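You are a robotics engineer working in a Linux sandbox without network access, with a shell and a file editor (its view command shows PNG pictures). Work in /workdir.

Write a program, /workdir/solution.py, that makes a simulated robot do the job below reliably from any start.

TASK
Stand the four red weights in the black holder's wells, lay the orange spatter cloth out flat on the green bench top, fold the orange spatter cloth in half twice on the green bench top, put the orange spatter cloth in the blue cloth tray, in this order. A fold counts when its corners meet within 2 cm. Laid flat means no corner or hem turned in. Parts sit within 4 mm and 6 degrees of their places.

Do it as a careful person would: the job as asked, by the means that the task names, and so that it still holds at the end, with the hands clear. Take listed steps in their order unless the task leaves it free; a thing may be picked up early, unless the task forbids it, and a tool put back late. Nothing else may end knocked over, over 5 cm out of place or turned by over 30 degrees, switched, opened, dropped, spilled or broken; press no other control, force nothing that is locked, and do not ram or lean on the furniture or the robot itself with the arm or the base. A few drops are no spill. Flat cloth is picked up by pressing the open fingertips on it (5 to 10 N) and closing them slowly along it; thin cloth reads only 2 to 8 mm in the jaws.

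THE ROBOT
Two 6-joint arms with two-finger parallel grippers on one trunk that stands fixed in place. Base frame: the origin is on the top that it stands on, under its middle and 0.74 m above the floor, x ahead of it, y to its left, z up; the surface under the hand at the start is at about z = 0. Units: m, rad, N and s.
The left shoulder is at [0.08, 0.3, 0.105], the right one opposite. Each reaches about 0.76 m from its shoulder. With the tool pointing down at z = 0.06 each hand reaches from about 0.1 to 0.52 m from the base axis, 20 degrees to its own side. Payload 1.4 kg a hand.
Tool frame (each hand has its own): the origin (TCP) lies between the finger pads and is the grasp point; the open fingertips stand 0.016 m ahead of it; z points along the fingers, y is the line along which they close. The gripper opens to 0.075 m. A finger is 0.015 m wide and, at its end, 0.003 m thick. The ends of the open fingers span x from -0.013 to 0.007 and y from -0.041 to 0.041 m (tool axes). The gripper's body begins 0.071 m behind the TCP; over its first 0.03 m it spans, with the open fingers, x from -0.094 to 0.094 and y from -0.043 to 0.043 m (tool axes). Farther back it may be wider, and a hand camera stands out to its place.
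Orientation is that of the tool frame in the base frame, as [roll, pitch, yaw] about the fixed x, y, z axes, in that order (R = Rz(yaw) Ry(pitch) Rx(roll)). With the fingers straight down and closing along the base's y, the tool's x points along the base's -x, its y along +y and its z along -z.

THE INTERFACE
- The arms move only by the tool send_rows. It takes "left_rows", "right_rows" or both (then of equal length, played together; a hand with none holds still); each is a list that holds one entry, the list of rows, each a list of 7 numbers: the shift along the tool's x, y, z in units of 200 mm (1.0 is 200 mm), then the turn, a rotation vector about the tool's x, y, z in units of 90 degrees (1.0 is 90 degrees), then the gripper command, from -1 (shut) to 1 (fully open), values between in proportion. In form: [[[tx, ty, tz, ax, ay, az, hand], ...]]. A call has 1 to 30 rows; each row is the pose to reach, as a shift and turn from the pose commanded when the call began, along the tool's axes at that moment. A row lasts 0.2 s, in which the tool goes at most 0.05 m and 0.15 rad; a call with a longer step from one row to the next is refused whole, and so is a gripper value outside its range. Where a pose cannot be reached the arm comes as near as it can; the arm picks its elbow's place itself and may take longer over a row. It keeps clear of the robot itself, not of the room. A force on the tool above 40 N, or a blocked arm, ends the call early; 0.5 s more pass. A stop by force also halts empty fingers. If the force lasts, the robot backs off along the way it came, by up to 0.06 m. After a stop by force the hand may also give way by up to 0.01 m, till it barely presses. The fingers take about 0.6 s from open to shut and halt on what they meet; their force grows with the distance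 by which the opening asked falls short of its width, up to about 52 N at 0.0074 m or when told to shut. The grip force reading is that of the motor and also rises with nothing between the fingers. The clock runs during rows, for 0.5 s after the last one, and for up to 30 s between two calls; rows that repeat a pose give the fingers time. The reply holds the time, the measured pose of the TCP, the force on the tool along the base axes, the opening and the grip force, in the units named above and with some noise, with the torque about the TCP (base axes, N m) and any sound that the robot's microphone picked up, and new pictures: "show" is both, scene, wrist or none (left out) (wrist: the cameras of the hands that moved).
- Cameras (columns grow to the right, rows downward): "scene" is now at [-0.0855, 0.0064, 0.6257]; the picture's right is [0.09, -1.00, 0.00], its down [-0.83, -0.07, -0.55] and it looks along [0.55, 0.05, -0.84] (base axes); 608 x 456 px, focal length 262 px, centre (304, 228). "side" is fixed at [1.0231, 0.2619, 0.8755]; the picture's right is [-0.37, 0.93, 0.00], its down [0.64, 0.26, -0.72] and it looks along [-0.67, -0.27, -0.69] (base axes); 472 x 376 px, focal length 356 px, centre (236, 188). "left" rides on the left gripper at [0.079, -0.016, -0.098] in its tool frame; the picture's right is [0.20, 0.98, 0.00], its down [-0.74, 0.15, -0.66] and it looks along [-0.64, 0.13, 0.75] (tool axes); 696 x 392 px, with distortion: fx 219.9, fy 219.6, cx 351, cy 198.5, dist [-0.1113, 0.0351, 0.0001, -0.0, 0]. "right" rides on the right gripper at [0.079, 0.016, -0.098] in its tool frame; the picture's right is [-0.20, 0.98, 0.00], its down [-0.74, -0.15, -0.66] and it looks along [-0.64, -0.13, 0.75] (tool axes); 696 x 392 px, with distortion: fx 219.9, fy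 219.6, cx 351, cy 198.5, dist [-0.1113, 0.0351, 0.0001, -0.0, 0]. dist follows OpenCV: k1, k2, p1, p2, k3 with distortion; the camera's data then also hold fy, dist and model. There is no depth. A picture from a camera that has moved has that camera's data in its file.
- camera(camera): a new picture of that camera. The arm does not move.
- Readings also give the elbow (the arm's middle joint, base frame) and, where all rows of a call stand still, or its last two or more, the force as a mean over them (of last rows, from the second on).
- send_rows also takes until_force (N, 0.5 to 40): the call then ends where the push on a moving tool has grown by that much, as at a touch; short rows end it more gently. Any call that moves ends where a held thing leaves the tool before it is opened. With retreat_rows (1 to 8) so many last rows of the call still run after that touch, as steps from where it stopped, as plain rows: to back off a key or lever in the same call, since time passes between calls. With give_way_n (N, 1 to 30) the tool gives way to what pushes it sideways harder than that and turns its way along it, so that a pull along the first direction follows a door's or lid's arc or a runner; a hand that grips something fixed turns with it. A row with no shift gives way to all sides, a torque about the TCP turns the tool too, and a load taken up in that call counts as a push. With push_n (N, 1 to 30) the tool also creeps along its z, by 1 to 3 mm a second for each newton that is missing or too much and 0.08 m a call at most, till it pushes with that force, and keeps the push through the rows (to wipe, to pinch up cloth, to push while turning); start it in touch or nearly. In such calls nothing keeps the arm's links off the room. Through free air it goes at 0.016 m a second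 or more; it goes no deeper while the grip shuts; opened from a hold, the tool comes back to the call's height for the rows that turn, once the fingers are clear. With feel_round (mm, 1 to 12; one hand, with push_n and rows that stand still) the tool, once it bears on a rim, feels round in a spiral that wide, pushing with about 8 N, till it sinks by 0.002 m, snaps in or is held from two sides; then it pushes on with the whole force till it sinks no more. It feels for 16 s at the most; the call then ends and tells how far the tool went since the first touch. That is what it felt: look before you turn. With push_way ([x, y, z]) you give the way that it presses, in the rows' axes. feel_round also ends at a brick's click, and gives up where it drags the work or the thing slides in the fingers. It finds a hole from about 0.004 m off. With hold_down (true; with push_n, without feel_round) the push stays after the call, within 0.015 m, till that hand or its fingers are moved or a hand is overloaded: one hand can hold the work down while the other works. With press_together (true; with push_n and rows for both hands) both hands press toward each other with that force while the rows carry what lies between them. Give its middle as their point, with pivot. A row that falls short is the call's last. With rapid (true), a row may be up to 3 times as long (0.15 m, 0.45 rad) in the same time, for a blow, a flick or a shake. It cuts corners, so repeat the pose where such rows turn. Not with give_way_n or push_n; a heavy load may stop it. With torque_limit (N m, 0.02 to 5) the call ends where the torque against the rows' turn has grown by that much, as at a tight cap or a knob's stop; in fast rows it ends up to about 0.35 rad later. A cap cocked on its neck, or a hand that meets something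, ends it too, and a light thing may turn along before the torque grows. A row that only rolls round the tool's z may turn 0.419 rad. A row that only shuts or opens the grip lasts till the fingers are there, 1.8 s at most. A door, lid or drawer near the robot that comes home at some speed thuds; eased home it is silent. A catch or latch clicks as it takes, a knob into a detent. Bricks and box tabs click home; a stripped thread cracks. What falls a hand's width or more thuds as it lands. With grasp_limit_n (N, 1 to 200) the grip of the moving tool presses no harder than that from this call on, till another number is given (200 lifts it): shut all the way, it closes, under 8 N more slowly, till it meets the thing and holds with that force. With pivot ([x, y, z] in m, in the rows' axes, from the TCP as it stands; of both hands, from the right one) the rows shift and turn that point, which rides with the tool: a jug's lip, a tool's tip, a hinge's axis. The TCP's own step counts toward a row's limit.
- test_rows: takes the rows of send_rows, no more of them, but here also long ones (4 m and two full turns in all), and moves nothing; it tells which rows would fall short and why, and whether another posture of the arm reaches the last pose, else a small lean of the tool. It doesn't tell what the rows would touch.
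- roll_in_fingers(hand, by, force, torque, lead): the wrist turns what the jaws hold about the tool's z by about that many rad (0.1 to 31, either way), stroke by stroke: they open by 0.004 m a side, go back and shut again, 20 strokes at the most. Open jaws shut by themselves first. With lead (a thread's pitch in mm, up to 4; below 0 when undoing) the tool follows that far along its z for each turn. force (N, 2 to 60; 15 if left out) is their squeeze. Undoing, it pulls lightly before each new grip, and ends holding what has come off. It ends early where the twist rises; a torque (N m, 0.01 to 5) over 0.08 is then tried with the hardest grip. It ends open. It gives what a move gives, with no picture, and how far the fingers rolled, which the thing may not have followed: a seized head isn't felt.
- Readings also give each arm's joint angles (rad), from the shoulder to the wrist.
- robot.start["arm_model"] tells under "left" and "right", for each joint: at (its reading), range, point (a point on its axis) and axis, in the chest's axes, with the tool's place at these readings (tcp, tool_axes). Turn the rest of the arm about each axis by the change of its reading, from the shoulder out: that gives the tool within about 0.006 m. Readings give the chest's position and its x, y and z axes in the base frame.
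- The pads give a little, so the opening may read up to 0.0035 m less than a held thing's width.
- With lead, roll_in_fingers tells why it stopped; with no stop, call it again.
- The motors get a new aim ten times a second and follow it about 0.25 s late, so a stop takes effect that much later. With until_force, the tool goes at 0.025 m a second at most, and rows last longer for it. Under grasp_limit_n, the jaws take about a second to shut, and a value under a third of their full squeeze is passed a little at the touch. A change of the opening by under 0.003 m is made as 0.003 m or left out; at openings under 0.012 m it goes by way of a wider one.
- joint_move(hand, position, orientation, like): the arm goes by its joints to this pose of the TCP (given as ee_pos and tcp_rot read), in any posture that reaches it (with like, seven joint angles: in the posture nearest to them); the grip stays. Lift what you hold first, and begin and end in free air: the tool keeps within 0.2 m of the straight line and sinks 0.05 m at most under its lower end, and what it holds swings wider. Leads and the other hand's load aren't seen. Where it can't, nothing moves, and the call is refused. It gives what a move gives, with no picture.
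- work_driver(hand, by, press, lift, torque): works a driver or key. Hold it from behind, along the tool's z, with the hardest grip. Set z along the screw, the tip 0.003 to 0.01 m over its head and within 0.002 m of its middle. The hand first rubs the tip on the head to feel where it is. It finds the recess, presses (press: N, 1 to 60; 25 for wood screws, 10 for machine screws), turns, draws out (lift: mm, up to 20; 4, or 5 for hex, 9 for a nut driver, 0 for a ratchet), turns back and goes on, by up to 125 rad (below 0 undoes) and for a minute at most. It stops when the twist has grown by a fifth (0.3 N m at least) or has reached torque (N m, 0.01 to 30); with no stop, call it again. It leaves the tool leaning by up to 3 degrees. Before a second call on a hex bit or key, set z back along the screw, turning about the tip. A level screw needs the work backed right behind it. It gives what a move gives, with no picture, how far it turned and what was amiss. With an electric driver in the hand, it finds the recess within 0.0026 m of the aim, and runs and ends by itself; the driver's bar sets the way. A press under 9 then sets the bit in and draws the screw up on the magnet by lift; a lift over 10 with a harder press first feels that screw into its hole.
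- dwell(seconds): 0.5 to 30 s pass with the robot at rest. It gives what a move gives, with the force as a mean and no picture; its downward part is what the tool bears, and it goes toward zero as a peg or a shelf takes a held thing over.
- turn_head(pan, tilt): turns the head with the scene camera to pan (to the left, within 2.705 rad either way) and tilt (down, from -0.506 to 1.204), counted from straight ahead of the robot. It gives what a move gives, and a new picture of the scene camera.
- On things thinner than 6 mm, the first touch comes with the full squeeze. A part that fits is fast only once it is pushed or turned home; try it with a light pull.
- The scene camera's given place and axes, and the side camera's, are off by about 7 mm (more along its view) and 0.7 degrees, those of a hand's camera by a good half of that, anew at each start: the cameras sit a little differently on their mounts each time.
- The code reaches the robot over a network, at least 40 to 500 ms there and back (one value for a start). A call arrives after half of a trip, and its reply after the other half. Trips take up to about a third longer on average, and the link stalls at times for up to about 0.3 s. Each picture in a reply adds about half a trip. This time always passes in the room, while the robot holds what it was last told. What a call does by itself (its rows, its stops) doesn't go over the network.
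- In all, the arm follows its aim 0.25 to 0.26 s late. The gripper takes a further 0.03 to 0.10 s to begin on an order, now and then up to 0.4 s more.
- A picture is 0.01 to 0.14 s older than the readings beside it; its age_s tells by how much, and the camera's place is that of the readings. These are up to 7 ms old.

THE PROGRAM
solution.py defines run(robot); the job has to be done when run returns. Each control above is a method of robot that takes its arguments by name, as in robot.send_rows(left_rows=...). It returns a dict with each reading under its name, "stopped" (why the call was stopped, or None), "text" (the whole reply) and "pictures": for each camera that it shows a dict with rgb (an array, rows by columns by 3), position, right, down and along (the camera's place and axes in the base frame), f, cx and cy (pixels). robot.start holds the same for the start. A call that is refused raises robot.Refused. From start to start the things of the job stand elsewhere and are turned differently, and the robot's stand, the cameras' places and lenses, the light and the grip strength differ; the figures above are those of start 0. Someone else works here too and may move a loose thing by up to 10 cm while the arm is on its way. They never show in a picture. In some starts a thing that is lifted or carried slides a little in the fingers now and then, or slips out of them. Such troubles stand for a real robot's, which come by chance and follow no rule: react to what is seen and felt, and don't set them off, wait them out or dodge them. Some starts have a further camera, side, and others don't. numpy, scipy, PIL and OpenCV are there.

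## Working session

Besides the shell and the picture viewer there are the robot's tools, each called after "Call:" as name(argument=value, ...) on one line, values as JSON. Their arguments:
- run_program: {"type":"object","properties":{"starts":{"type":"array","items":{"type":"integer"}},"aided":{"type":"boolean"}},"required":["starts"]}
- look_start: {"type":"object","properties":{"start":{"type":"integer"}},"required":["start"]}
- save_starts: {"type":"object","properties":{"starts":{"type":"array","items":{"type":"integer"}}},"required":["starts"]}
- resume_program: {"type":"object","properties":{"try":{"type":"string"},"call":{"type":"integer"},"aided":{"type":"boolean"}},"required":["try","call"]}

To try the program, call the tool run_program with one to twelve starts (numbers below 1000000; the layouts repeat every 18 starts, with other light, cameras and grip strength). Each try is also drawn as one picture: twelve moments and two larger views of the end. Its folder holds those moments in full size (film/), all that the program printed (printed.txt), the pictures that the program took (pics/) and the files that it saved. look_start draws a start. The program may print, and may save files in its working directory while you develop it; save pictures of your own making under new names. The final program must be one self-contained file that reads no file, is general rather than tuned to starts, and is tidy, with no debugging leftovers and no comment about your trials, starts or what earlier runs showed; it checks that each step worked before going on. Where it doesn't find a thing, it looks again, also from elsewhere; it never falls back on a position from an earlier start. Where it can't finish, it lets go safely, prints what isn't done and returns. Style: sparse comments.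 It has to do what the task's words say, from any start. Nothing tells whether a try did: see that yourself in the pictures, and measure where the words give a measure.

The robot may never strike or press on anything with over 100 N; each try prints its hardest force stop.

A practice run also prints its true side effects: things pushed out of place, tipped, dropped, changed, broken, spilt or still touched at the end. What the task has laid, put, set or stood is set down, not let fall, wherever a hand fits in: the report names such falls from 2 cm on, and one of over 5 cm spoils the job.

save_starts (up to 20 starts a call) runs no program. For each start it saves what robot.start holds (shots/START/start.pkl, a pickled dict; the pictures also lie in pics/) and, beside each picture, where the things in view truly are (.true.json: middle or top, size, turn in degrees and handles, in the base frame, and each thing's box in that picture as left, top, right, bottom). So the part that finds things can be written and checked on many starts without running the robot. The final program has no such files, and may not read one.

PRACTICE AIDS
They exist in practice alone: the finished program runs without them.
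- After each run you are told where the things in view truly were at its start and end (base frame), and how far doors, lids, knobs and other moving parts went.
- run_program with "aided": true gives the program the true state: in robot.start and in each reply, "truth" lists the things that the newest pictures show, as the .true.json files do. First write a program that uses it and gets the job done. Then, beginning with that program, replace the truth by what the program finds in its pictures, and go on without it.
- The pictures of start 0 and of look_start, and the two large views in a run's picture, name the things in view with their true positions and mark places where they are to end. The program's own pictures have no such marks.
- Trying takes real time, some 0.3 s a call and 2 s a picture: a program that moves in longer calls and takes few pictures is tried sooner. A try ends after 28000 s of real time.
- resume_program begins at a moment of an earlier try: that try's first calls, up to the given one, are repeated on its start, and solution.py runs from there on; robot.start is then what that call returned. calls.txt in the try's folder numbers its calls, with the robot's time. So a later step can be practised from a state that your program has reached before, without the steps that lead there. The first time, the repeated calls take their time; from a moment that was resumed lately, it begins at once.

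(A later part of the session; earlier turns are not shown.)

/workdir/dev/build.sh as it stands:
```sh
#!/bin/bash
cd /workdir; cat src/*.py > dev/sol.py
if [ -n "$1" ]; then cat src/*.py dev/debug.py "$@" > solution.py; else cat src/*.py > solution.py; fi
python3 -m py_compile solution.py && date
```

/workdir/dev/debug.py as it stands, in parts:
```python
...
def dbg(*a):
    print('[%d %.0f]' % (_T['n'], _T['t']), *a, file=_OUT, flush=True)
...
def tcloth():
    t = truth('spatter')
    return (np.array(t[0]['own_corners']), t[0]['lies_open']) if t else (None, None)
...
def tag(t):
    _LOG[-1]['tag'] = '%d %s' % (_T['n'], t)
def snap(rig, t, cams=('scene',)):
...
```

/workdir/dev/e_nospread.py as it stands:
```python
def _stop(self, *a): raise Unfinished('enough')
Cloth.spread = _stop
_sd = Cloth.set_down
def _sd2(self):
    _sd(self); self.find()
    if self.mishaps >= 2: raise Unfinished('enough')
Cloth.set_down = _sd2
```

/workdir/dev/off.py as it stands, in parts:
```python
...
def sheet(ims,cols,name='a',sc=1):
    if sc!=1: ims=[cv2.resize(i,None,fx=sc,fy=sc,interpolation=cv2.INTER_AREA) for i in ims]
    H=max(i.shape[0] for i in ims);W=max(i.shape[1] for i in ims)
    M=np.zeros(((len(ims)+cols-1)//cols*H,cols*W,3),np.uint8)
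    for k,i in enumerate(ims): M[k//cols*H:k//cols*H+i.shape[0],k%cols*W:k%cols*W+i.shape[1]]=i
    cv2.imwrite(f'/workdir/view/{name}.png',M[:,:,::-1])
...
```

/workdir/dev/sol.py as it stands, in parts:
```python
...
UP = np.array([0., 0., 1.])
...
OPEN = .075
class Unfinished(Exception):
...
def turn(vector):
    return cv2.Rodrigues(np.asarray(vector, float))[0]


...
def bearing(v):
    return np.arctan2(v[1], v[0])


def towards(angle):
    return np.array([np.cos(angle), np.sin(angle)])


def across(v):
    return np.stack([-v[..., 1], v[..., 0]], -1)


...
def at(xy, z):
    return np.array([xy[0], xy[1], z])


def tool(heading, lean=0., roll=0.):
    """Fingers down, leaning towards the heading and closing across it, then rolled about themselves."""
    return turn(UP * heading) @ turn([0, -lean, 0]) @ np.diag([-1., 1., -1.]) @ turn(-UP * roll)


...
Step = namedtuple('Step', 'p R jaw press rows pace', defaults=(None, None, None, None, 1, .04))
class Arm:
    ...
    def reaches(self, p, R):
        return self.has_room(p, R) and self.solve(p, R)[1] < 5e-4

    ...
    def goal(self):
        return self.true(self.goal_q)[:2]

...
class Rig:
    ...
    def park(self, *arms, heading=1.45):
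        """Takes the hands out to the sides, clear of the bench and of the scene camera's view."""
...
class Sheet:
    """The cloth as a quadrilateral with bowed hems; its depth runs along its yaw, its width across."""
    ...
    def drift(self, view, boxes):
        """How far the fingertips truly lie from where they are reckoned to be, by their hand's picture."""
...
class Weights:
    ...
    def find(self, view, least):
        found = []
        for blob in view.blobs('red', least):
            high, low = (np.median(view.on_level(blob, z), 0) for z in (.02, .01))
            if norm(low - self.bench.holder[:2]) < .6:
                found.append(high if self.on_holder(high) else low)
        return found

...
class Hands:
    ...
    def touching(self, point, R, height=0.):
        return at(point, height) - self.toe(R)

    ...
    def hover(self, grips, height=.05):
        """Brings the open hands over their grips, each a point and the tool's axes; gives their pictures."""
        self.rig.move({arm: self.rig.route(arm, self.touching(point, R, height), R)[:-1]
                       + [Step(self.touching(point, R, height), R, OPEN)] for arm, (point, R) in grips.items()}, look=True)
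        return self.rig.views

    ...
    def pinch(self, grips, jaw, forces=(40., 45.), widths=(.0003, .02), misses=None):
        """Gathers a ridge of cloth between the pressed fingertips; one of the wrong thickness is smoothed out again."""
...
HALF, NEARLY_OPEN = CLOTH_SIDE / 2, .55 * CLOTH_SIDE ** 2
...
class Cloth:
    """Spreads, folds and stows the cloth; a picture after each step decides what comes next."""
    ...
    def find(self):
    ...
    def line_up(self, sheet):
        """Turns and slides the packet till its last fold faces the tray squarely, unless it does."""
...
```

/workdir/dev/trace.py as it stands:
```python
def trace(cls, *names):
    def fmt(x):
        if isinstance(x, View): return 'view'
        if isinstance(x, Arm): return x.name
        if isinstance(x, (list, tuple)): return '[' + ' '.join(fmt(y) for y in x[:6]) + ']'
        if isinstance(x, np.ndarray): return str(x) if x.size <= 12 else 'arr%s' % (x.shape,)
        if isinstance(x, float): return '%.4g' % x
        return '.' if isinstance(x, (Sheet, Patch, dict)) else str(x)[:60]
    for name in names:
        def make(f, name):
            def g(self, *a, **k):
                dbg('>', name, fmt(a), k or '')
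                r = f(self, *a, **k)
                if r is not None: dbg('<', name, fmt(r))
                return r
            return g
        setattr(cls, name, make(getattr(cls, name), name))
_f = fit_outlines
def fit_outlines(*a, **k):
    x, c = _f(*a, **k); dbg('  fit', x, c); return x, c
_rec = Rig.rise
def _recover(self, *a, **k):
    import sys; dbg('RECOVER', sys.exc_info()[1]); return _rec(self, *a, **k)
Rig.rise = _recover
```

View /workdir/view/a.png

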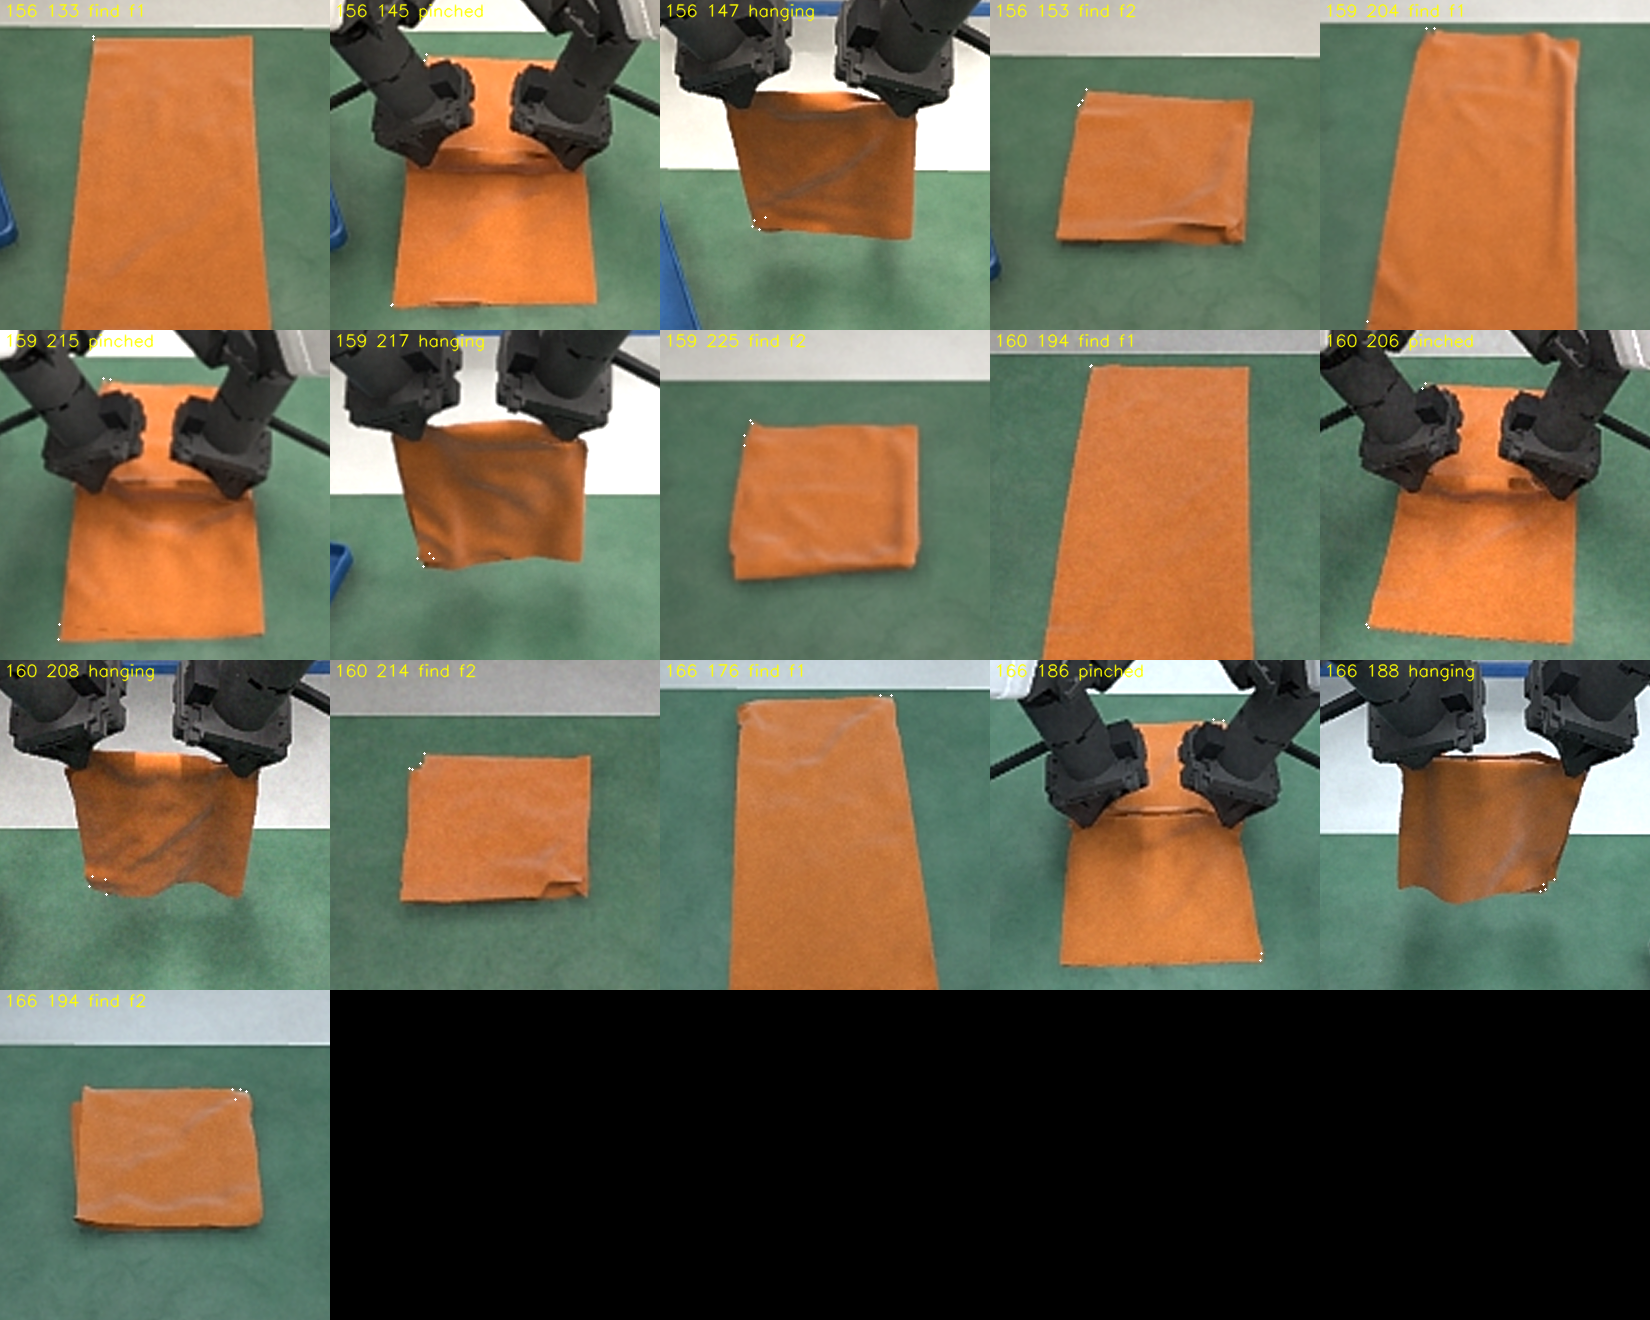

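```bash
cd /workdir/dev; for r in 051 052 053 054; do echo $r; grep -h "true \|TRUE" ../runs/${r}_start144/dbg.txt | cut -c1-170; done; HALF=.17 S=330 COLS=6 python3 t_zoom.py 051_start144:190:230::side,scene
```

```text
051
[192 0]    true resumed [[0.409, -0.035, 0.004], [0.404, -0.028, 0.006], [0.403, -0.027, 0.001], [0.403, -0.03, 0.003]]
[193 0]    TRUE [[0.409, -0.035, 0.004], [0.404, -0.028, 0.006], [0.403, -0.027, 0.001], [0.403, -0.03, 0.003]] 0.26 gaps [ 4  4  5  8  9 10]
[199 568]    true pinched [[0.406, -0.013, 0.006], [0.395, -0.001, 0.007], [0.401, -0.007, 0.001], [0.4, -0.009, 0.004]] 0.21
[202 568]    true stow [[0.406, -0.013, 0.006], [0.395, -0.001, 0.007], [0.401, -0.007, 0.001], [0.4, -0.009, 0.004]] 0.21
[206 573]    true stow [[0.4, 0.072, 0.005], [0.389, 0.082, 0.006], [0.394, 0.077, 0.001], [0.394, 0.074, 0.003]] 0.16
[210 576]    true stow [[0.394, 0.113, 0.005], [0.383, 0.124, 0.007], [0.388, 0.119, 0.001], [0.388, 0.116, 0.003]] 0.16
[214 579]    true stow [[0.39, 0.145, 0.005], [0.38, 0.156, 0.007], [0.385, 0.151, 0.001], [0.385, 0.148, 0.003]] 0.16
[218 582]    true stow [[0.389, 0.167, 0.005], [0.381, 0.179, 0.006], [0.384, 0.174, 0.001], [0.384, 0.171, 0.003]] 0.17
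[222 597]    TRUE [[0.391, 0.298, 0.011], [0.386, 0.31, 0.011], [0.38, 0.292, 0.006], [0.384, 0.298, 0.008]] 0.25 gaps [ 7  8 13 13 13 20]
052
[192 0]    true resumed [[0.409, -0.035, 0.004], [0.404, -0.028, 0.006], [0.403, -0.027, 0.001], [0.403, -0.03, 0.003]]
[193 0]    TRUE [[0.409, -0.035, 0.004], [0.404, -0.028, 0.006], [0.403, -0.027, 0.001], [0.403, -0.03, 0.003]] 0.26 gaps [ 4  4  5  8  9 10]
[202 574]    true rim [[0.39, 0.165, 0.005], [0.382, 0.176, 0.006], [0.385, 0.171, 0.001], [0.385, 0.168, 0.003]] 0.18
[205 578]    true low [[0.39, 0.242, 0.012], [0.381, 0.254, 0.011], [0.38, 0.237, 0.006], [0.383, 0.243, 0.008]] 0.21
[208 582]    true down [[0.392, 0.26, 0.012], [0.383, 0.272, 0.011], [0.383, 0.255, 0.006], [0.386, 0.26, 0.008]] 0.21
[211 585]    true open [[0.39, 0.281, 0.011], [0.384, 0.292, 0.011], [0.379, 0.276, 0.006], [0.382, 0.282, 0.008]] 0.25
[214 588]    true off [[0.39, 0.282, 0.011], [0.384, 0.293, 0.011], [0.379, 0.278, 0.006], [0.382, 0.283, 0.008]] 0.25
[217 595]    TRUE [[0.39, 0.282, 0.011], [0.384, 0.293, 0.011], [0.379, 0.278, 0.006], [0.382, 0.283, 0.008]] 0.25 gaps [ 6  9 11 13 13 17]
[218 595]    true end [[0.39, 0.282, 0.011], [0.384, 0.293, 0.011], [0.379, 0.278, 0.006], [0.382, 0.283, 0.008]] 0.25
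053
[192 0]    true resumed [[0.409, -0.035, 0.004], [0.404, -0.028, 0.006], [0.403, -0.027, 0.001], [0.403, -0.03, 0.003]]
[193 0]    TRUE [[0.409, -0.035, 0.004], [0.404, -0.028, 0.006], [0.403, -0.027, 0.001], [0.403, -0.03, 0.003]] 0.26 gaps [ 4  4  5  8  9 10]
[199 565]    true shut [[0.407, -0.02, 0.005], [0.402, -0.013, 0.007], [0.401, -0.013, 0.001], [0.401, -0.015, 0.003]] 0.21
[203 570]    true up [[0.408, -0.038, 0.005], [0.4, -0.028, 0.007], [0.403, -0.03, 0.001], [0.402, -0.033, 0.003]] 0.21
[206 574]    true rim [[0.382, 0.158, 0.005], [0.38, 0.176, 0.008], [0.377, 0.166, 0.001], [0.377, 0.163, 0.003]] 0.17
[209 578]    true low [[0.39, 0.241, 0.012], [0.389, 0.259, 0.012], [0.381, 0.236, 0.007], [0.385, 0.242, 0.008]] 0.2
[212 582]    true down [[0.39, 0.256, 0.013], [0.39, 0.275, 0.012], [0.382, 0.252, 0.006], [0.385, 0.258, 0.008]] 0.21
[215 585]    true open [[0.389, 0.281, 0.012], [0.389, 0.299, 0.012], [0.38, 0.278, 0.005], [0.383, 0.284, 0.008]] 0.25
[218 588]    true off [[0.389, 0.282, 0.012], [0.389, 0.3, 0.012], [0.38, 0.279, 0.006], [0.383, 0.285, 0.008]] 0.25
[220 594]    TRUE [[0.389, 0.282, 0.012], [0.389, 0.3, 0.012], [0.38, 0.279, 0.006], [0.383, 0.285, 0.008]] 0.25 gaps [ 7  8 11 17 18 24]
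[221 594]    true end [[0.389, 0.282, 0.012], [0.389, 0.3, 0.012], [0.38, 0.279, 0.006], [0.383, 0.285, 0.008]] 0.25
054
[192 0]    true resumed [[0.409, -0.035, 0.004], [0.404, -0.028, 0.006], [0.403, -0.027, 0.001], [0.403, -0.03, 0.003]]
[193 0]    TRUE [[0.409, -0.035, 0.004], [0.404, -0.028, 0.006], [0.403, -0.027, 0.001], [0.403, -0.03, 0.003]] 0.26 gaps [ 4  4  5  8  9 10]
[202 573]    true up [[0.4, 0.185, 0.003], [0.389, 0.178, 0.015], [0.389, 0.2, 0.001], [0.393, 0.19, 0.003]] 0.08
[205 576]    true rim [[0.391, 0.198, 0.002], [0.383, 0.206, 0.011], [0.385, 0.204, 0.001], [0.385, 0.201, 0.001]] 0.11
[208 579]    true shut [[0.395, 0.202, 0.021], [0.386, 0.21, 0.033], [0.386, 0.207, 0.007], [0.387, 0.204, 0.016]] 0.17
[211 582]    true low [[0.389, 0.241, 0.013], [0.382, 0.254, 0.012], [0.38, 0.237, 0.006], [0.381, 0.24, 0.008]] 0.21
[214 586]    true down [[0.392, 0.259, 0.013], [0.384, 0.272, 0.011], [0.383, 0.255, 0.006], [0.384, 0.259, 0.008]] 0.21
[217 590]    true open [[0.389, 0.28, 0.011], [0.384, 0.292, 0.012], [0.379, 0.276, 0.005], [0.381, 0.28, 0.008]] 0.25
[220 593]    true off [[0.389, 0.281, 0.011], [0.384, 0.293, 0.012], [0.379, 0.277, 0.005], [0.381, 0.281, 0.008]] 0.25
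[223 599]    TRUE [[0.389, 0.281, 0.011], [0.384, 0.293, 0.012], [0.379, 0.277, 0.005], [0.381, 0.281, 0.008]] 0.25 gaps [ 5  9 12 13 13 18]
[224 599]    true end [[0.389, 0.281, 0.011], [0.384, 0.293, 0.012], [0.379, 0.277, 0.005], [0.381, 0.281, 0.008]] 0.25
```

View /workdir/view/a.png

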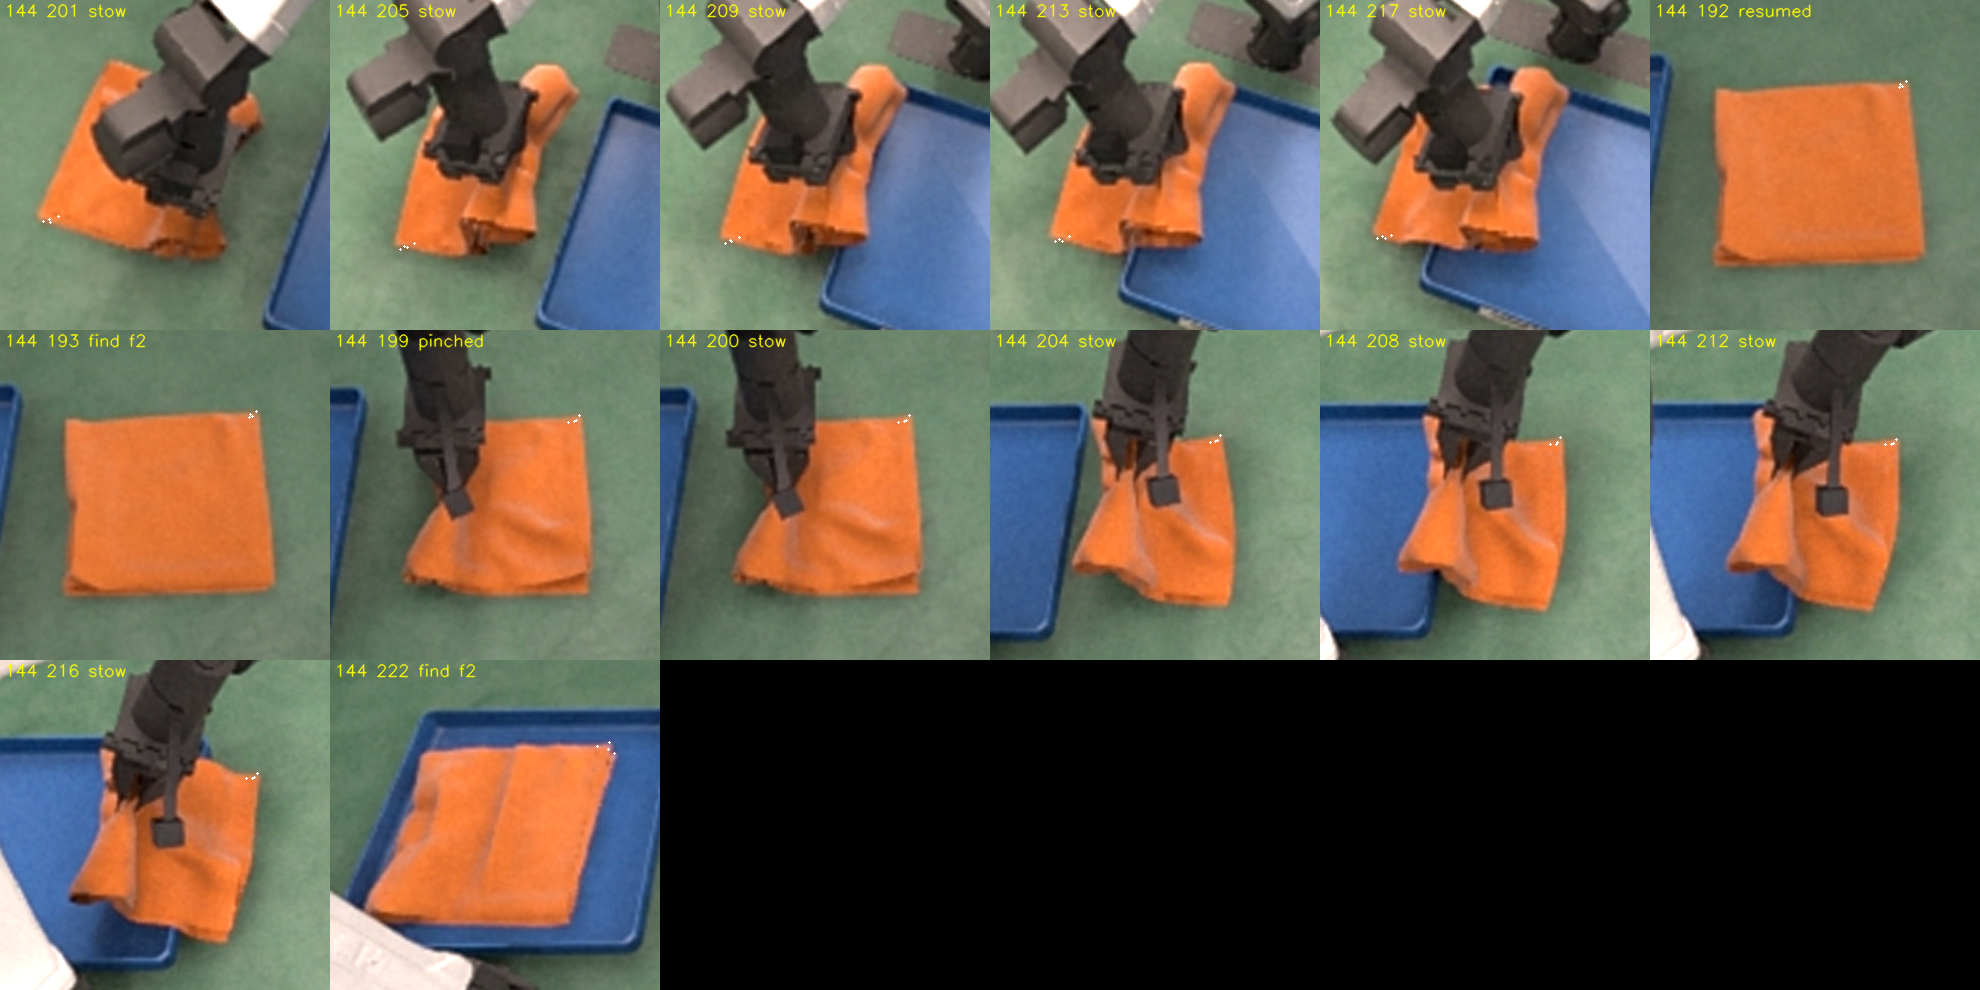

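```bash
cd /workdir/dev; cat > e_stow.py <<'E'
def _stow(self, sheet):
    rig, hands, bench, arm = self.rig, self.hands, self.bench, self.bench.tray_arm
    if TURNS:
        TURNS.pop(); self.closed_side = self.way_in + np.pi / 2; self.line_up(sheet); return
    def step(point, way, height, tilt=0., pace=.02):
        upright = hands.upright(arm, point, bearing(way) - arm.side * np.pi / 2)
        options = [turn(at(across(way), 0) * -less) @ upright for less in np.linspace(tilt, 0, 6)]
        R = next((R for R in options if arm.reaches(hands.touching(point, R, height), R)), upright)
        return Step(hands.touching(point, R, height), R, press=0., pace=pace)
    c0 = tcloth()[0]; order = np.argsort(-c0[:, 2])
    def go(t, *s):
        if s: rig.go(arm, *s)
        snap(rig, t, ('scene', 'side')); m = 1000 * (tcloth()[0] - c0)[order]
        dbg('   SLIP', t, np.round(m - m[-1]).astype(int).tolist(), 'width', arm.width)
    lead = towards(self.closed_side)
    corner = c0[:, :2].mean(0)
    for off, head, lean in ((.09, -1.57, .5), (.05, -1.0, .0), (-.04, -.3, .3)):
        try:
            pt = corner + off * lead; R = tool(head, lean)
            if arm.reaches(hands.touching(pt, R, .035), R): hands.hover({arm: (pt, R)}, .035); tag('close')
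        except Stopped: pass
    point = sheet.centre + (np.sort((sheet.corners - sheet.centre) @ lead)[2:].mean() - INSET) * lead
    R = step(point, lead, 0.).R
    view = hands.hover({arm: (point, R)}, .06)[arm]
    point = point - sheet.drift(view, bench.boxes)
    hands.pinch({arm: (point, R)}, JAW, (FORCE,), widths=(.001, .03))
    go('shut')
    way, tray = towards(self.way_in), bench.tray[:2]
    go('up', step(point + .02 * lead, lead, .035, .3, .01), step(tray - .2 * way, way, .095, .6), step(tray - .15 * way, way, .095, .6))
    go('rim', step(tray - .08 * way, way, .095, .6))
    go('low', step(tray - .035 * way, way, .045, .6), step(tray + (END - .012) * way, way, .014, .6, .012))
    go('down', step(tray + END * way, way, .006, 0., .006), Step(press=7., rows=2))
    go('open', Step(arm.goal[0] + at(PULL * way, 0), jaw=OUT, rows=10))
    go('off', Step(press=0.), Step(arm.goal[0] + .06 * UP, pace=.015))
    rig.park(arm, heading=1.9); v, p = self.find(); Sheet(v, p); snap(rig, 'end', ('side',)); raise Unfinished('enough')
Cloth.stow = _stow
TURNS = [1, 1]
INSET, JAW, FORCE, PULL, OUT, END = .058, OPEN, 20., .034, OPEN, .027
_ci = Cloth.__init__
def _ci2(self, *a): _ci(self, *a); self.closed_side = 1.57
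Cloth.__init__ = _ci2
E
python3 resume.py 050_start144 191 dev/trace.py dev/e_all.py dev/e_nospread.py dev/e_stow.py
```

```text
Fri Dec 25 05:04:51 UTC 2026
```

Call:
resume_program(try="050_start144", call=191, aided=true)

```text
start 144: the program ran to its end; ended at 574 s after 7 calls; force stops 0; side effects: none; picture: runs/056_start144/film.png
truly, at the start (base frame, m): red cloth weight middle [0.548, -0.45, 0.023], turned 55.0 degrees; red cloth weight middle [0.45, -0.443, 0.023], turned -7.0 degrees; red cloth weight middle [0.445, -0.352, 0.023], turned 62.0 degrees; red cloth weight middle [0.568, -0.256, 0.023], turned -40.0 degrees; orange spatter cloth middle [0.322, -0.056, 0.022], its own corners [[0.328, -0.189, 0.001], [0.403, -0.066, 0.002], [0.209, 0.06, 0.001], [0.334, -0.161, 0.05]], 19% lying open; green bench top top [0.235, 0.0, 0.0], turned 90.0 degrees; cloth tray top [0.287, 0.364, 0.004], turned 91.0 degrees; blue cloth tray middle [0.287, 0.364, 0.015], turned 91.0 degrees
truly, at the end (base frame, m): red cloth weight middle [0.347, -0.397, 0.028], turned 54.0 degrees; red cloth weight middle [0.273, -0.396, 0.028], turned -11.0 degrees; red cloth weight middle [0.273, -0.323, 0.028], turned 61.0 degrees; red cloth weight middle [0.346, -0.324, 0.028], turned -49.0 degrees; orange spatter cloth middle [0.288, 0.042, 0.004], its own corners [[0.197, -0.072, 0.005], [0.204, -0.066, 0.006], [0.205, -0.065, 0.001], [0.202, -0.065, 0.003]], 25% lying open; green bench top top [0.235, 0.0, 0.0], turned 90.0 degrees; cloth tray top [0.287, 0.364, 0.004], turned 91.0 degrees; blue cloth tray middle [0.287, 0.364, 0.015], turned 91.0 degrees
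enough
```

```bash
cd /workdir/dev; cat ../runs/056_start144/dbg.txt | cut -c1-220 | tail -30
```

```text
[192 0]    true resumed [[0.409, -0.035, 0.004], [0.404, -0.028, 0.006], [0.403, -0.027, 0.001], [0.403, -0.03, 0.003]]
[193 0]   fit [ 0.3103 -0.3618 -0.001 ] [80]
[193 0]   fit [0.2875 0.3635 0.0179] [65]
[193 0]    TRAYAT [0.2873 0.3634 0.0192] [0.287, 0.364, 0.004]
[193 0]    TRUE [[0.409, -0.035, 0.004], [0.404, -0.028, 0.006], [0.403, -0.027, 0.001], [0.403, -0.03, 0.003]] 0.26 gaps [ 4  4  5  8  9 10]
[193 0]   fit [ 0.1953 -0.0485  0.4113 -0.0356  0.3947  0.1802  0.1883  0.152   0.0009  0.0015 -0.006   0.    ] [120]
[193 0]    SHEET c [0.2974 0.062 ] yaw 0.08 d [0.2164 0.2083] w [0.2164 0.2007] flaw 0.0060 area 0.262
[193 0] > line_up [.] 
[193 0] < line_up False
[193 0] > line_up [.] 
[193 0] > slide [. 0.075] 
[195 565] < line_up True
[198 573]   fit [ 0.3103 -0.3617 -0.0015] [80]
[198 573]   fit [0.2874 0.3635 0.0178] [65]
[198 573]    TRAYAT [0.2873 0.3634 0.0192] [0.287, 0.364, 0.004]
[198 573]    TRUE [[0.197, -0.072, 0.005], [0.204, -0.066, 0.006], [0.205, -0.065, 0.001], [0.202, -0.065, 0.003]] 0.25 gaps [ 4  4  5  9  9 11]
[198 573]   fit [ 0.1978 -0.0724  0.4156 -0.0437  0.3771  0.156   0.1744  0.1393  0.0031 -0.002  -0.0006  0.0017] [120]
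[198 573]    SHEET c [0.2912 0.0448] yaw 0.13 d [0.2197 0.2034] w [0.2034 0.213 ] flaw 0.0042 area 0.266
[198 573] real 38
```

```bash
cd /workdir/dev; echo "FOLDED_RANGE = HALF - .035, HALF + .025" >> e_stow.py; python3 resume.py 050_start144 191 dev/trace.py dev/e_all.py dev/e_nospread.py dev/e_stow.py
```

```text
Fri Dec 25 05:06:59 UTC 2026
```

Call:
resume_program(try="050_start144", call=191, aided=true)

```text
start 144: the program ran to its end; ended at 654 s after 46 calls; force stops 0; side effects: none; picture: runs/057_start144/film.png
truly, at the start (base frame, m): red cloth weight middle [0.548, -0.45, 0.023], turned 55.0 degrees; red cloth weight middle [0.45, -0.443, 0.023], turned -7.0 degrees; red cloth weight middle [0.445, -0.352, 0.023], turned 62.0 degrees; red cloth weight middle [0.568, -0.256, 0.023], turned -40.0 degrees; orange spatter cloth middle [0.322, -0.056, 0.022], its own corners [[0.328, -0.189, 0.001], [0.403, -0.066, 0.002], [0.209, 0.06, 0.001], [0.334, -0.161, 0.05]], 19% lying open; green bench top top [0.235, 0.0, 0.0], turned 90.0 degrees; cloth tray top [0.287, 0.364, 0.004], turned 91.0 degrees; blue cloth tray middle [0.287, 0.364, 0.015], turned 91.0 degrees
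truly, at the end (base frame, m): red cloth weight middle [0.347, -0.397, 0.028], turned 54.0 degrees; red cloth weight middle [0.273, -0.396, 0.028], turned -11.0 degrees; red cloth weight middle [0.273, -0.323, 0.028], turned 61.0 degrees; red cloth weight middle [0.346, -0.324, 0.028], turned -49.0 degrees; orange spatter cloth middle [0.279, 0.337, 0.011], its own corners [[0.181, 0.333, 0.005], [0.233, 0.387, 0.005], [0.197, 0.256, 0.005], [0.184, 0.33, 0.005]], 24% lying open; green bench top top [0.235, 0.0, 0.0], turned 90.0 degrees; cloth tray top [0.287, 0.364, 0.004], turned 91.0 degrees; blue cloth tray middle [0.287, 0.364, 0.015], turned 91.0 degrees
enough
```

```bash
cd /workdir/dev; grep "SLIP\|TRUE\|SHEET\|Stopp" ../runs/057_start144/dbg.txt | cut -c1-220 | tail -30;  HALF=.17 S=330 COLS=6 python3 t_zoom.py 057_start144:200:260:close,shut,up,rim,low,down,open,off,end:side,scene,left
```

```text
[193 0]    TRUE [[0.409, -0.035, 0.004], [0.404, -0.028, 0.006], [0.403, -0.027, 0.001], [0.403, -0.03, 0.003]] 0.26 gaps [ 4  4  5  8  9 10]
[193 0]    SHEET c [0.2974 0.062 ] yaw 0.08 d [0.2164 0.2083] w [0.2164 0.2007] flaw 0.0060 area 0.262
[198 573]    TRUE [[0.193, -0.067, 0.005], [0.199, -0.062, 0.006], [0.201, -0.062, 0.001], [0.198, -0.061, 0.003]] 0.25 gaps [ 3  4  5  8  8 10]
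[198 573]    SHEET c [0.2916 0.045 ] yaw 0.09 d [0.2196 0.2037] w [0.2031 0.2129] flaw 0.0043 area 0.266
[203 594]    TRUE [[0.178, 0.146, 0.004], [0.183, 0.139, 0.006], [0.183, 0.138, 0.001], [0.184, 0.141, 0.003]] 0.25 gaps [ 4  4  5  8  9 10]
[203 594]    SHEET c [0.291  0.0473] yaw 0.08 d [0.2093 0.2097] w [0.2021 0.2147] flaw 0.0062 area 0.260
[205 602] !! Stopped left hand out of reach, approached as far as the arm can
[210 620] !! Stopped stopped in row 8 (left hand): the held thing left the tool; the commanded pose is now the measured one
[215 625]    SLIP shut [[9, 6, 2], [1, 2, 0], [-2, -1, -1], [0, 0, 0]] width 0.0039
[218 629]    SLIP up [[34, -1, 28], [8, -14, 10], [1, -13, 18], [0, 0, 0]] width 0.0039
[221 632]    SLIP rim [[39, 85, 22], [9, 65, 1], [3, 69, 11], [0, 0, 0]] width 0.0039
[224 635]    SLIP low [[31, 105, -5], [-9, 69, -3], [-12, 72, -1], [0, 0, 0]] width 0.0039
[227 639]    SLIP down [[28, 106, -5], [-11, 68, -3], [-14, 72, -1], [0, 0, 0]] width 0.0039
[230 643]    SLIP open [[36, 130, -5], [-10, 70, -3], [-13, 72, -2], [0, 0, 0]] width 0.0745
[233 646]    SLIP off [[36, 130, -5], [-11, 69, -3], [-14, 71, -2], [0, 0, 0]] width 0.0749
[236 653]    TRUE [[0.181, 0.333, 0.005], [0.233, 0.387, 0.005], [0.197, 0.256, 0.005], [0.184, 0.33, 0.005]] 0.24 gaps [  4  75  75  75  79 136]
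[236 653]    SHEET c [0.2878 0.353 ] yaw 0.07 d [0.2158 0.1962] w [0.1869 0.2257] flaw 0.0321 area 0.236
```

View /workdir/view/a.png

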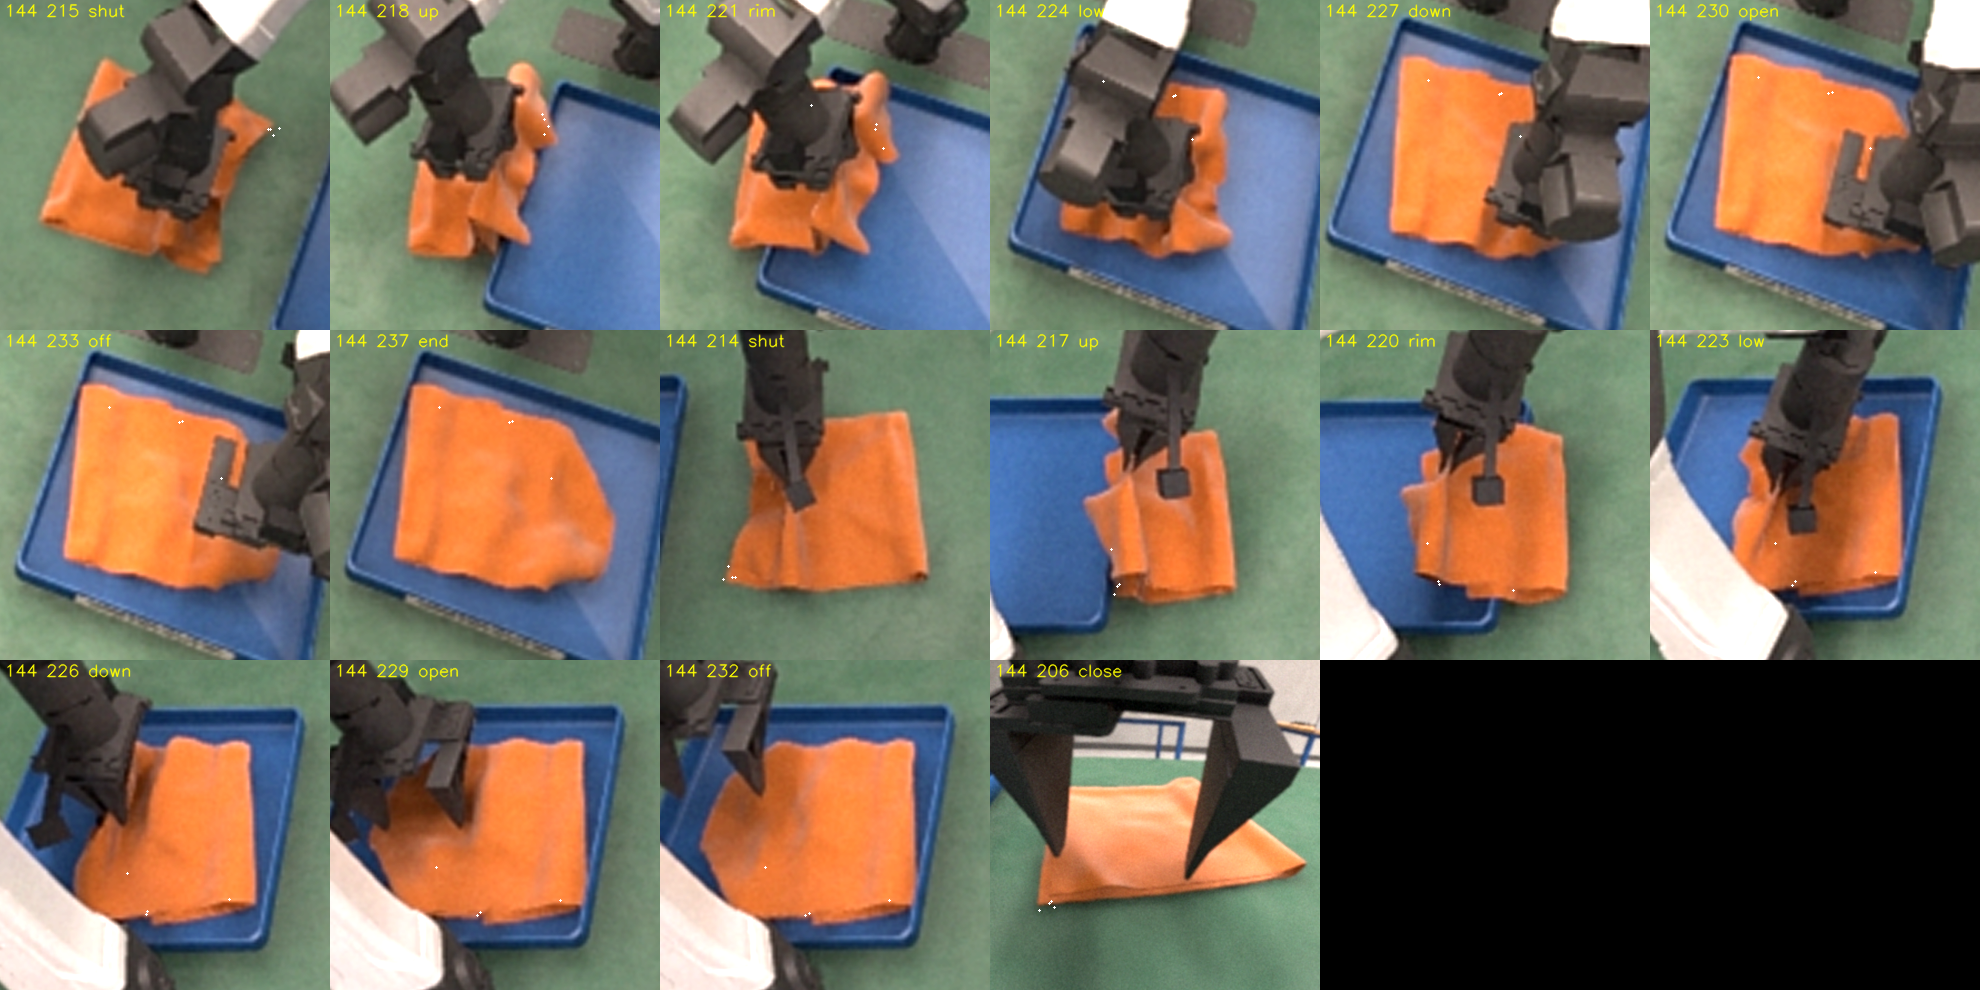

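```bash
cd /workdir/dev; cat > e_stow.py <<'E'
def _stow(self, sheet):
    rig, hands, bench, arm = self.rig, self.hands, self.bench, self.bench.tray_arm
    def step(point, way, height, tilt=0., pace=.02):
        upright = hands.upright(arm, point, bearing(way) - arm.side * np.pi / 2)
        options = [(less, turn(at(across(way), 0) * -less) @ upright) for less in np.linspace(tilt, 0, 8)]
        got, R = next(((l, R) for l, R in options if arm.reaches(hands.touching(point, R, height), R)), (0, upright))
        dbg('   SLIP tilt', tilt, got, R[:, 2])
        return Step(hands.touching(point, R, height), R, press=0., pace=pace)
    c0 = tcloth()[0]; order = np.argsort(-c0[:, 2])
    def go(t, *s):
        if s: rig.go(arm, *s)
        snap(rig, t, ('scene', 'side')); m = 1000 * (tcloth()[0] - c0)[order]
        dbg('   SLIP', t, np.round(m - m[-1]).astype(int).tolist(), 'width', arm.width)
    lead = towards(self.closed_side)
    point = sheet.centre + (np.sort((sheet.corners - sheet.centre) @ lead)[2:].mean() - INSET) * lead
    R = step(point, lead, 0.).R
    view = hands.hover({arm: (point, R)}, .06)[arm]
    point = point - sheet.drift(view, bench.boxes)
    hands.pinch({arm: (point, R)}, JAW, (FORCE,), widths=(.001, .03))
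    go('shut')
    way, tray = towards(self.way_in), bench.tray[:2]
    S = lambda *path: [step(tray + a * way, way, *r) for a, *r in path]
    go('up', step(point + .01 * lead, lead, .05, T / 2, .01), *S((-.22, .11, T), (-.17, .16, T)))
    go('rim', *S((-.085, .16, T)))
    go('mid', *S((-.06, .105, T), (-.01, .06, T * .7)))
    go('low', *S((END + .008, .035, 0.), (END + .008, .02, .2, .01)))
    go('down', *S((END, .006, 0., .006)), Step(press=7., rows=2))
    go('open', Step(arm.goal[0] + at(PULL * way, 0), jaw=OUT, rows=10))
    go('off', Step(press=0.), Step(arm.goal[0] + .06 * UP, pace=.015))
    rig.park(arm, heading=1.9); v, p = self.find(); Sheet(v, p); snap(rig, 'end', ('side',)); raise Unfinished('enough')
Cloth.stow = _stow
INSET, JAW, FORCE, PULL, OUT, END, T = .048, OPEN, 20., .034, OPEN, .035, -1.
_ci = Cloth.__init__
def _ci2(self, *a): _ci(self, *a); self.closed_side = 1.57
Cloth.__init__ = _ci2
FOLDED_RANGE = HALF - .035, HALF + .025
E
python3 resume.py 050_start144 191 dev/trace.py dev/e_all.py dev/e_nospread.py dev/e_stow.py
```

```text
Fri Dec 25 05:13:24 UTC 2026
```

Call:
resume_program(try="050_start144", call=191, aided=true)

```text
start 144: the program ran to its end; ended at 603 s after 35 calls; force stops 0; side effects: none; picture: runs/058_start144/film.png
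truly, at the start (base frame, m): red cloth weight middle [0.548, -0.45, 0.023], turned 55.0 degrees; red cloth weight middle [0.45, -0.443, 0.023], turned -7.0 degrees; red cloth weight middle [0.445, -0.352, 0.023], turned 62.0 degrees; red cloth weight middle [0.568, -0.256, 0.023], turned -40.0 degrees; orange spatter cloth middle [0.322, -0.056, 0.022], its own corners [[0.328, -0.189, 0.001], [0.403, -0.066, 0.002], [0.209, 0.06, 0.001], [0.334, -0.161, 0.05]], 19% lying open; green bench top top [0.235, 0.0, 0.0], turned 90.0 degrees; cloth tray top [0.287, 0.364, 0.004], turned 91.0 degrees; blue cloth tray middle [0.287, 0.364, 0.015], turned 91.0 degrees
truly, at the end (base frame, m): red cloth weight middle [0.347, -0.397, 0.028], turned 54.0 degrees; red cloth weight middle [0.273, -0.396, 0.028], turned -11.0 degrees; red cloth weight middle [0.273, -0.323, 0.028], turned 61.0 degrees; red cloth weight middle [0.346, -0.324, 0.028], turned -49.0 degrees; orange spatter cloth middle [0.289, 0.338, 0.013], its own corners [[0.385, 0.254, 0.012], [0.385, 0.269, 0.012], [0.363, 0.233, 0.037], [0.369, 0.232, 0.01]], 24% lying open; green bench top top [0.235, 0.0, 0.0], turned 90.0 degrees; cloth tray top [0.287, 0.364, 0.004], turned 91.0 degrees; blue cloth tray middle [0.287, 0.364, 0.015], turned 91.0 degrees
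enough
```

```bash
cd /workdir/dev; grep "SLIP\|TRUE\|SHEET\|Stopp" ../runs/058_start144/dbg.txt | cut -c1-220 | tail -30;  HALF=.17 S=250 COLS=8 python3 t_zoom.py 058_start144:190:260:close,shut,up,rim,mid,low,down,off,end:side,scene
```

```text
[193 0]    TRUE [[0.409, -0.035, 0.004], [0.404, -0.028, 0.006], [0.403, -0.027, 0.001], [0.403, -0.03, 0.003]] 0.26 gaps [ 4  4  5  8  9 10]
[193 0]    SHEET c [0.2974 0.062 ] yaw 0.08 d [0.2164 0.2083] w [0.2164 0.2007] flaw 0.0060 area 0.262
[193 0]    SLIP tilt 0.0 0.0 [ 0.  0. -1.]
[196 564] !! Stopped stopped in row 8 (left hand): the held thing left the tool; the commanded pose is now the measured one
[201 569]    SLIP shut [[-4, 8, 1], [-1, 2, 2], [0, 1, 1], [0, 0, 0]] width 0.0097
[201 569]    SLIP tilt -0.5 -0.5 [ 0.0369 -0.478  -0.8776]
[201 569]    SLIP tilt -1.0 -1.0 [ 0.0162 -0.8413 -0.5403]
[201 569]    SLIP tilt -1.0 -1.0 [ 0.0162 -0.8413 -0.5403]
[204 574]    SLIP up [[-2, 1, 20], [-5, 12, 5], [-5, 3, 1], [0, 0, 0]] width 0.0097
[204 574]    SLIP tilt -1.0 0 [ 0.  0. -1.]
[207 578]    SLIP rim [[5, 45, 32], [5, 41, 27], [-7, 16, 16], [0, 0, 0]] width 0.0097
[207 578]    SLIP tilt -1.0 -0.7142857142857143 [ 0.0126 -0.655  -0.7556]
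[207 578]    SLIP tilt -0.7 -0.7 [ 0.0124 -0.6441 -0.7648]
[210 582]    SLIP mid [[19, 9, -53], [15, 3, -46], [5, -5, -27], [0, 0, 0]] width 0.0097
[210 582]    SLIP tilt 0.0 0.0 [ 0.  0. -1.]
[210 582]    SLIP tilt 0.2 0.2 [-0.0038  0.1986 -0.9801]
[213 586]    SLIP low [[23, 53, -25], [17, 45, -23], [6, 16, -25], [0, 0, 0]] width 0.0097
[213 586]    SLIP tilt 0.0 0.0 [ 0.  0. -1.]
[216 589]    SLIP down [[23, 54, -24], [17, 45, -22], [6, 17, -24], [0, 0, 0]] width 0.0097
[219 593]    SLIP open [[21, 36, -31], [16, 28, -30], [6, 1, -30], [0, 0, 0]] width 0.0749
[222 596]    SLIP off [[21, 37, -30], [16, 29, -28], [6, 2, -29], [0, 0, 0]] width 0.0749
[225 602]    TRUE [[0.385, 0.254, 0.012], [0.385, 0.269, 0.012], [0.363, 0.233, 0.037], [0.369, 0.232, 0.01]] 0.24 gaps [15 27 28 39 40 49]
[225 602]    SHEET c [0.2946 0.3439] yaw -0.13 d [0.2266 0.183 ] w [0.1937 0.2181] flaw 0.0153 area 0.234
```

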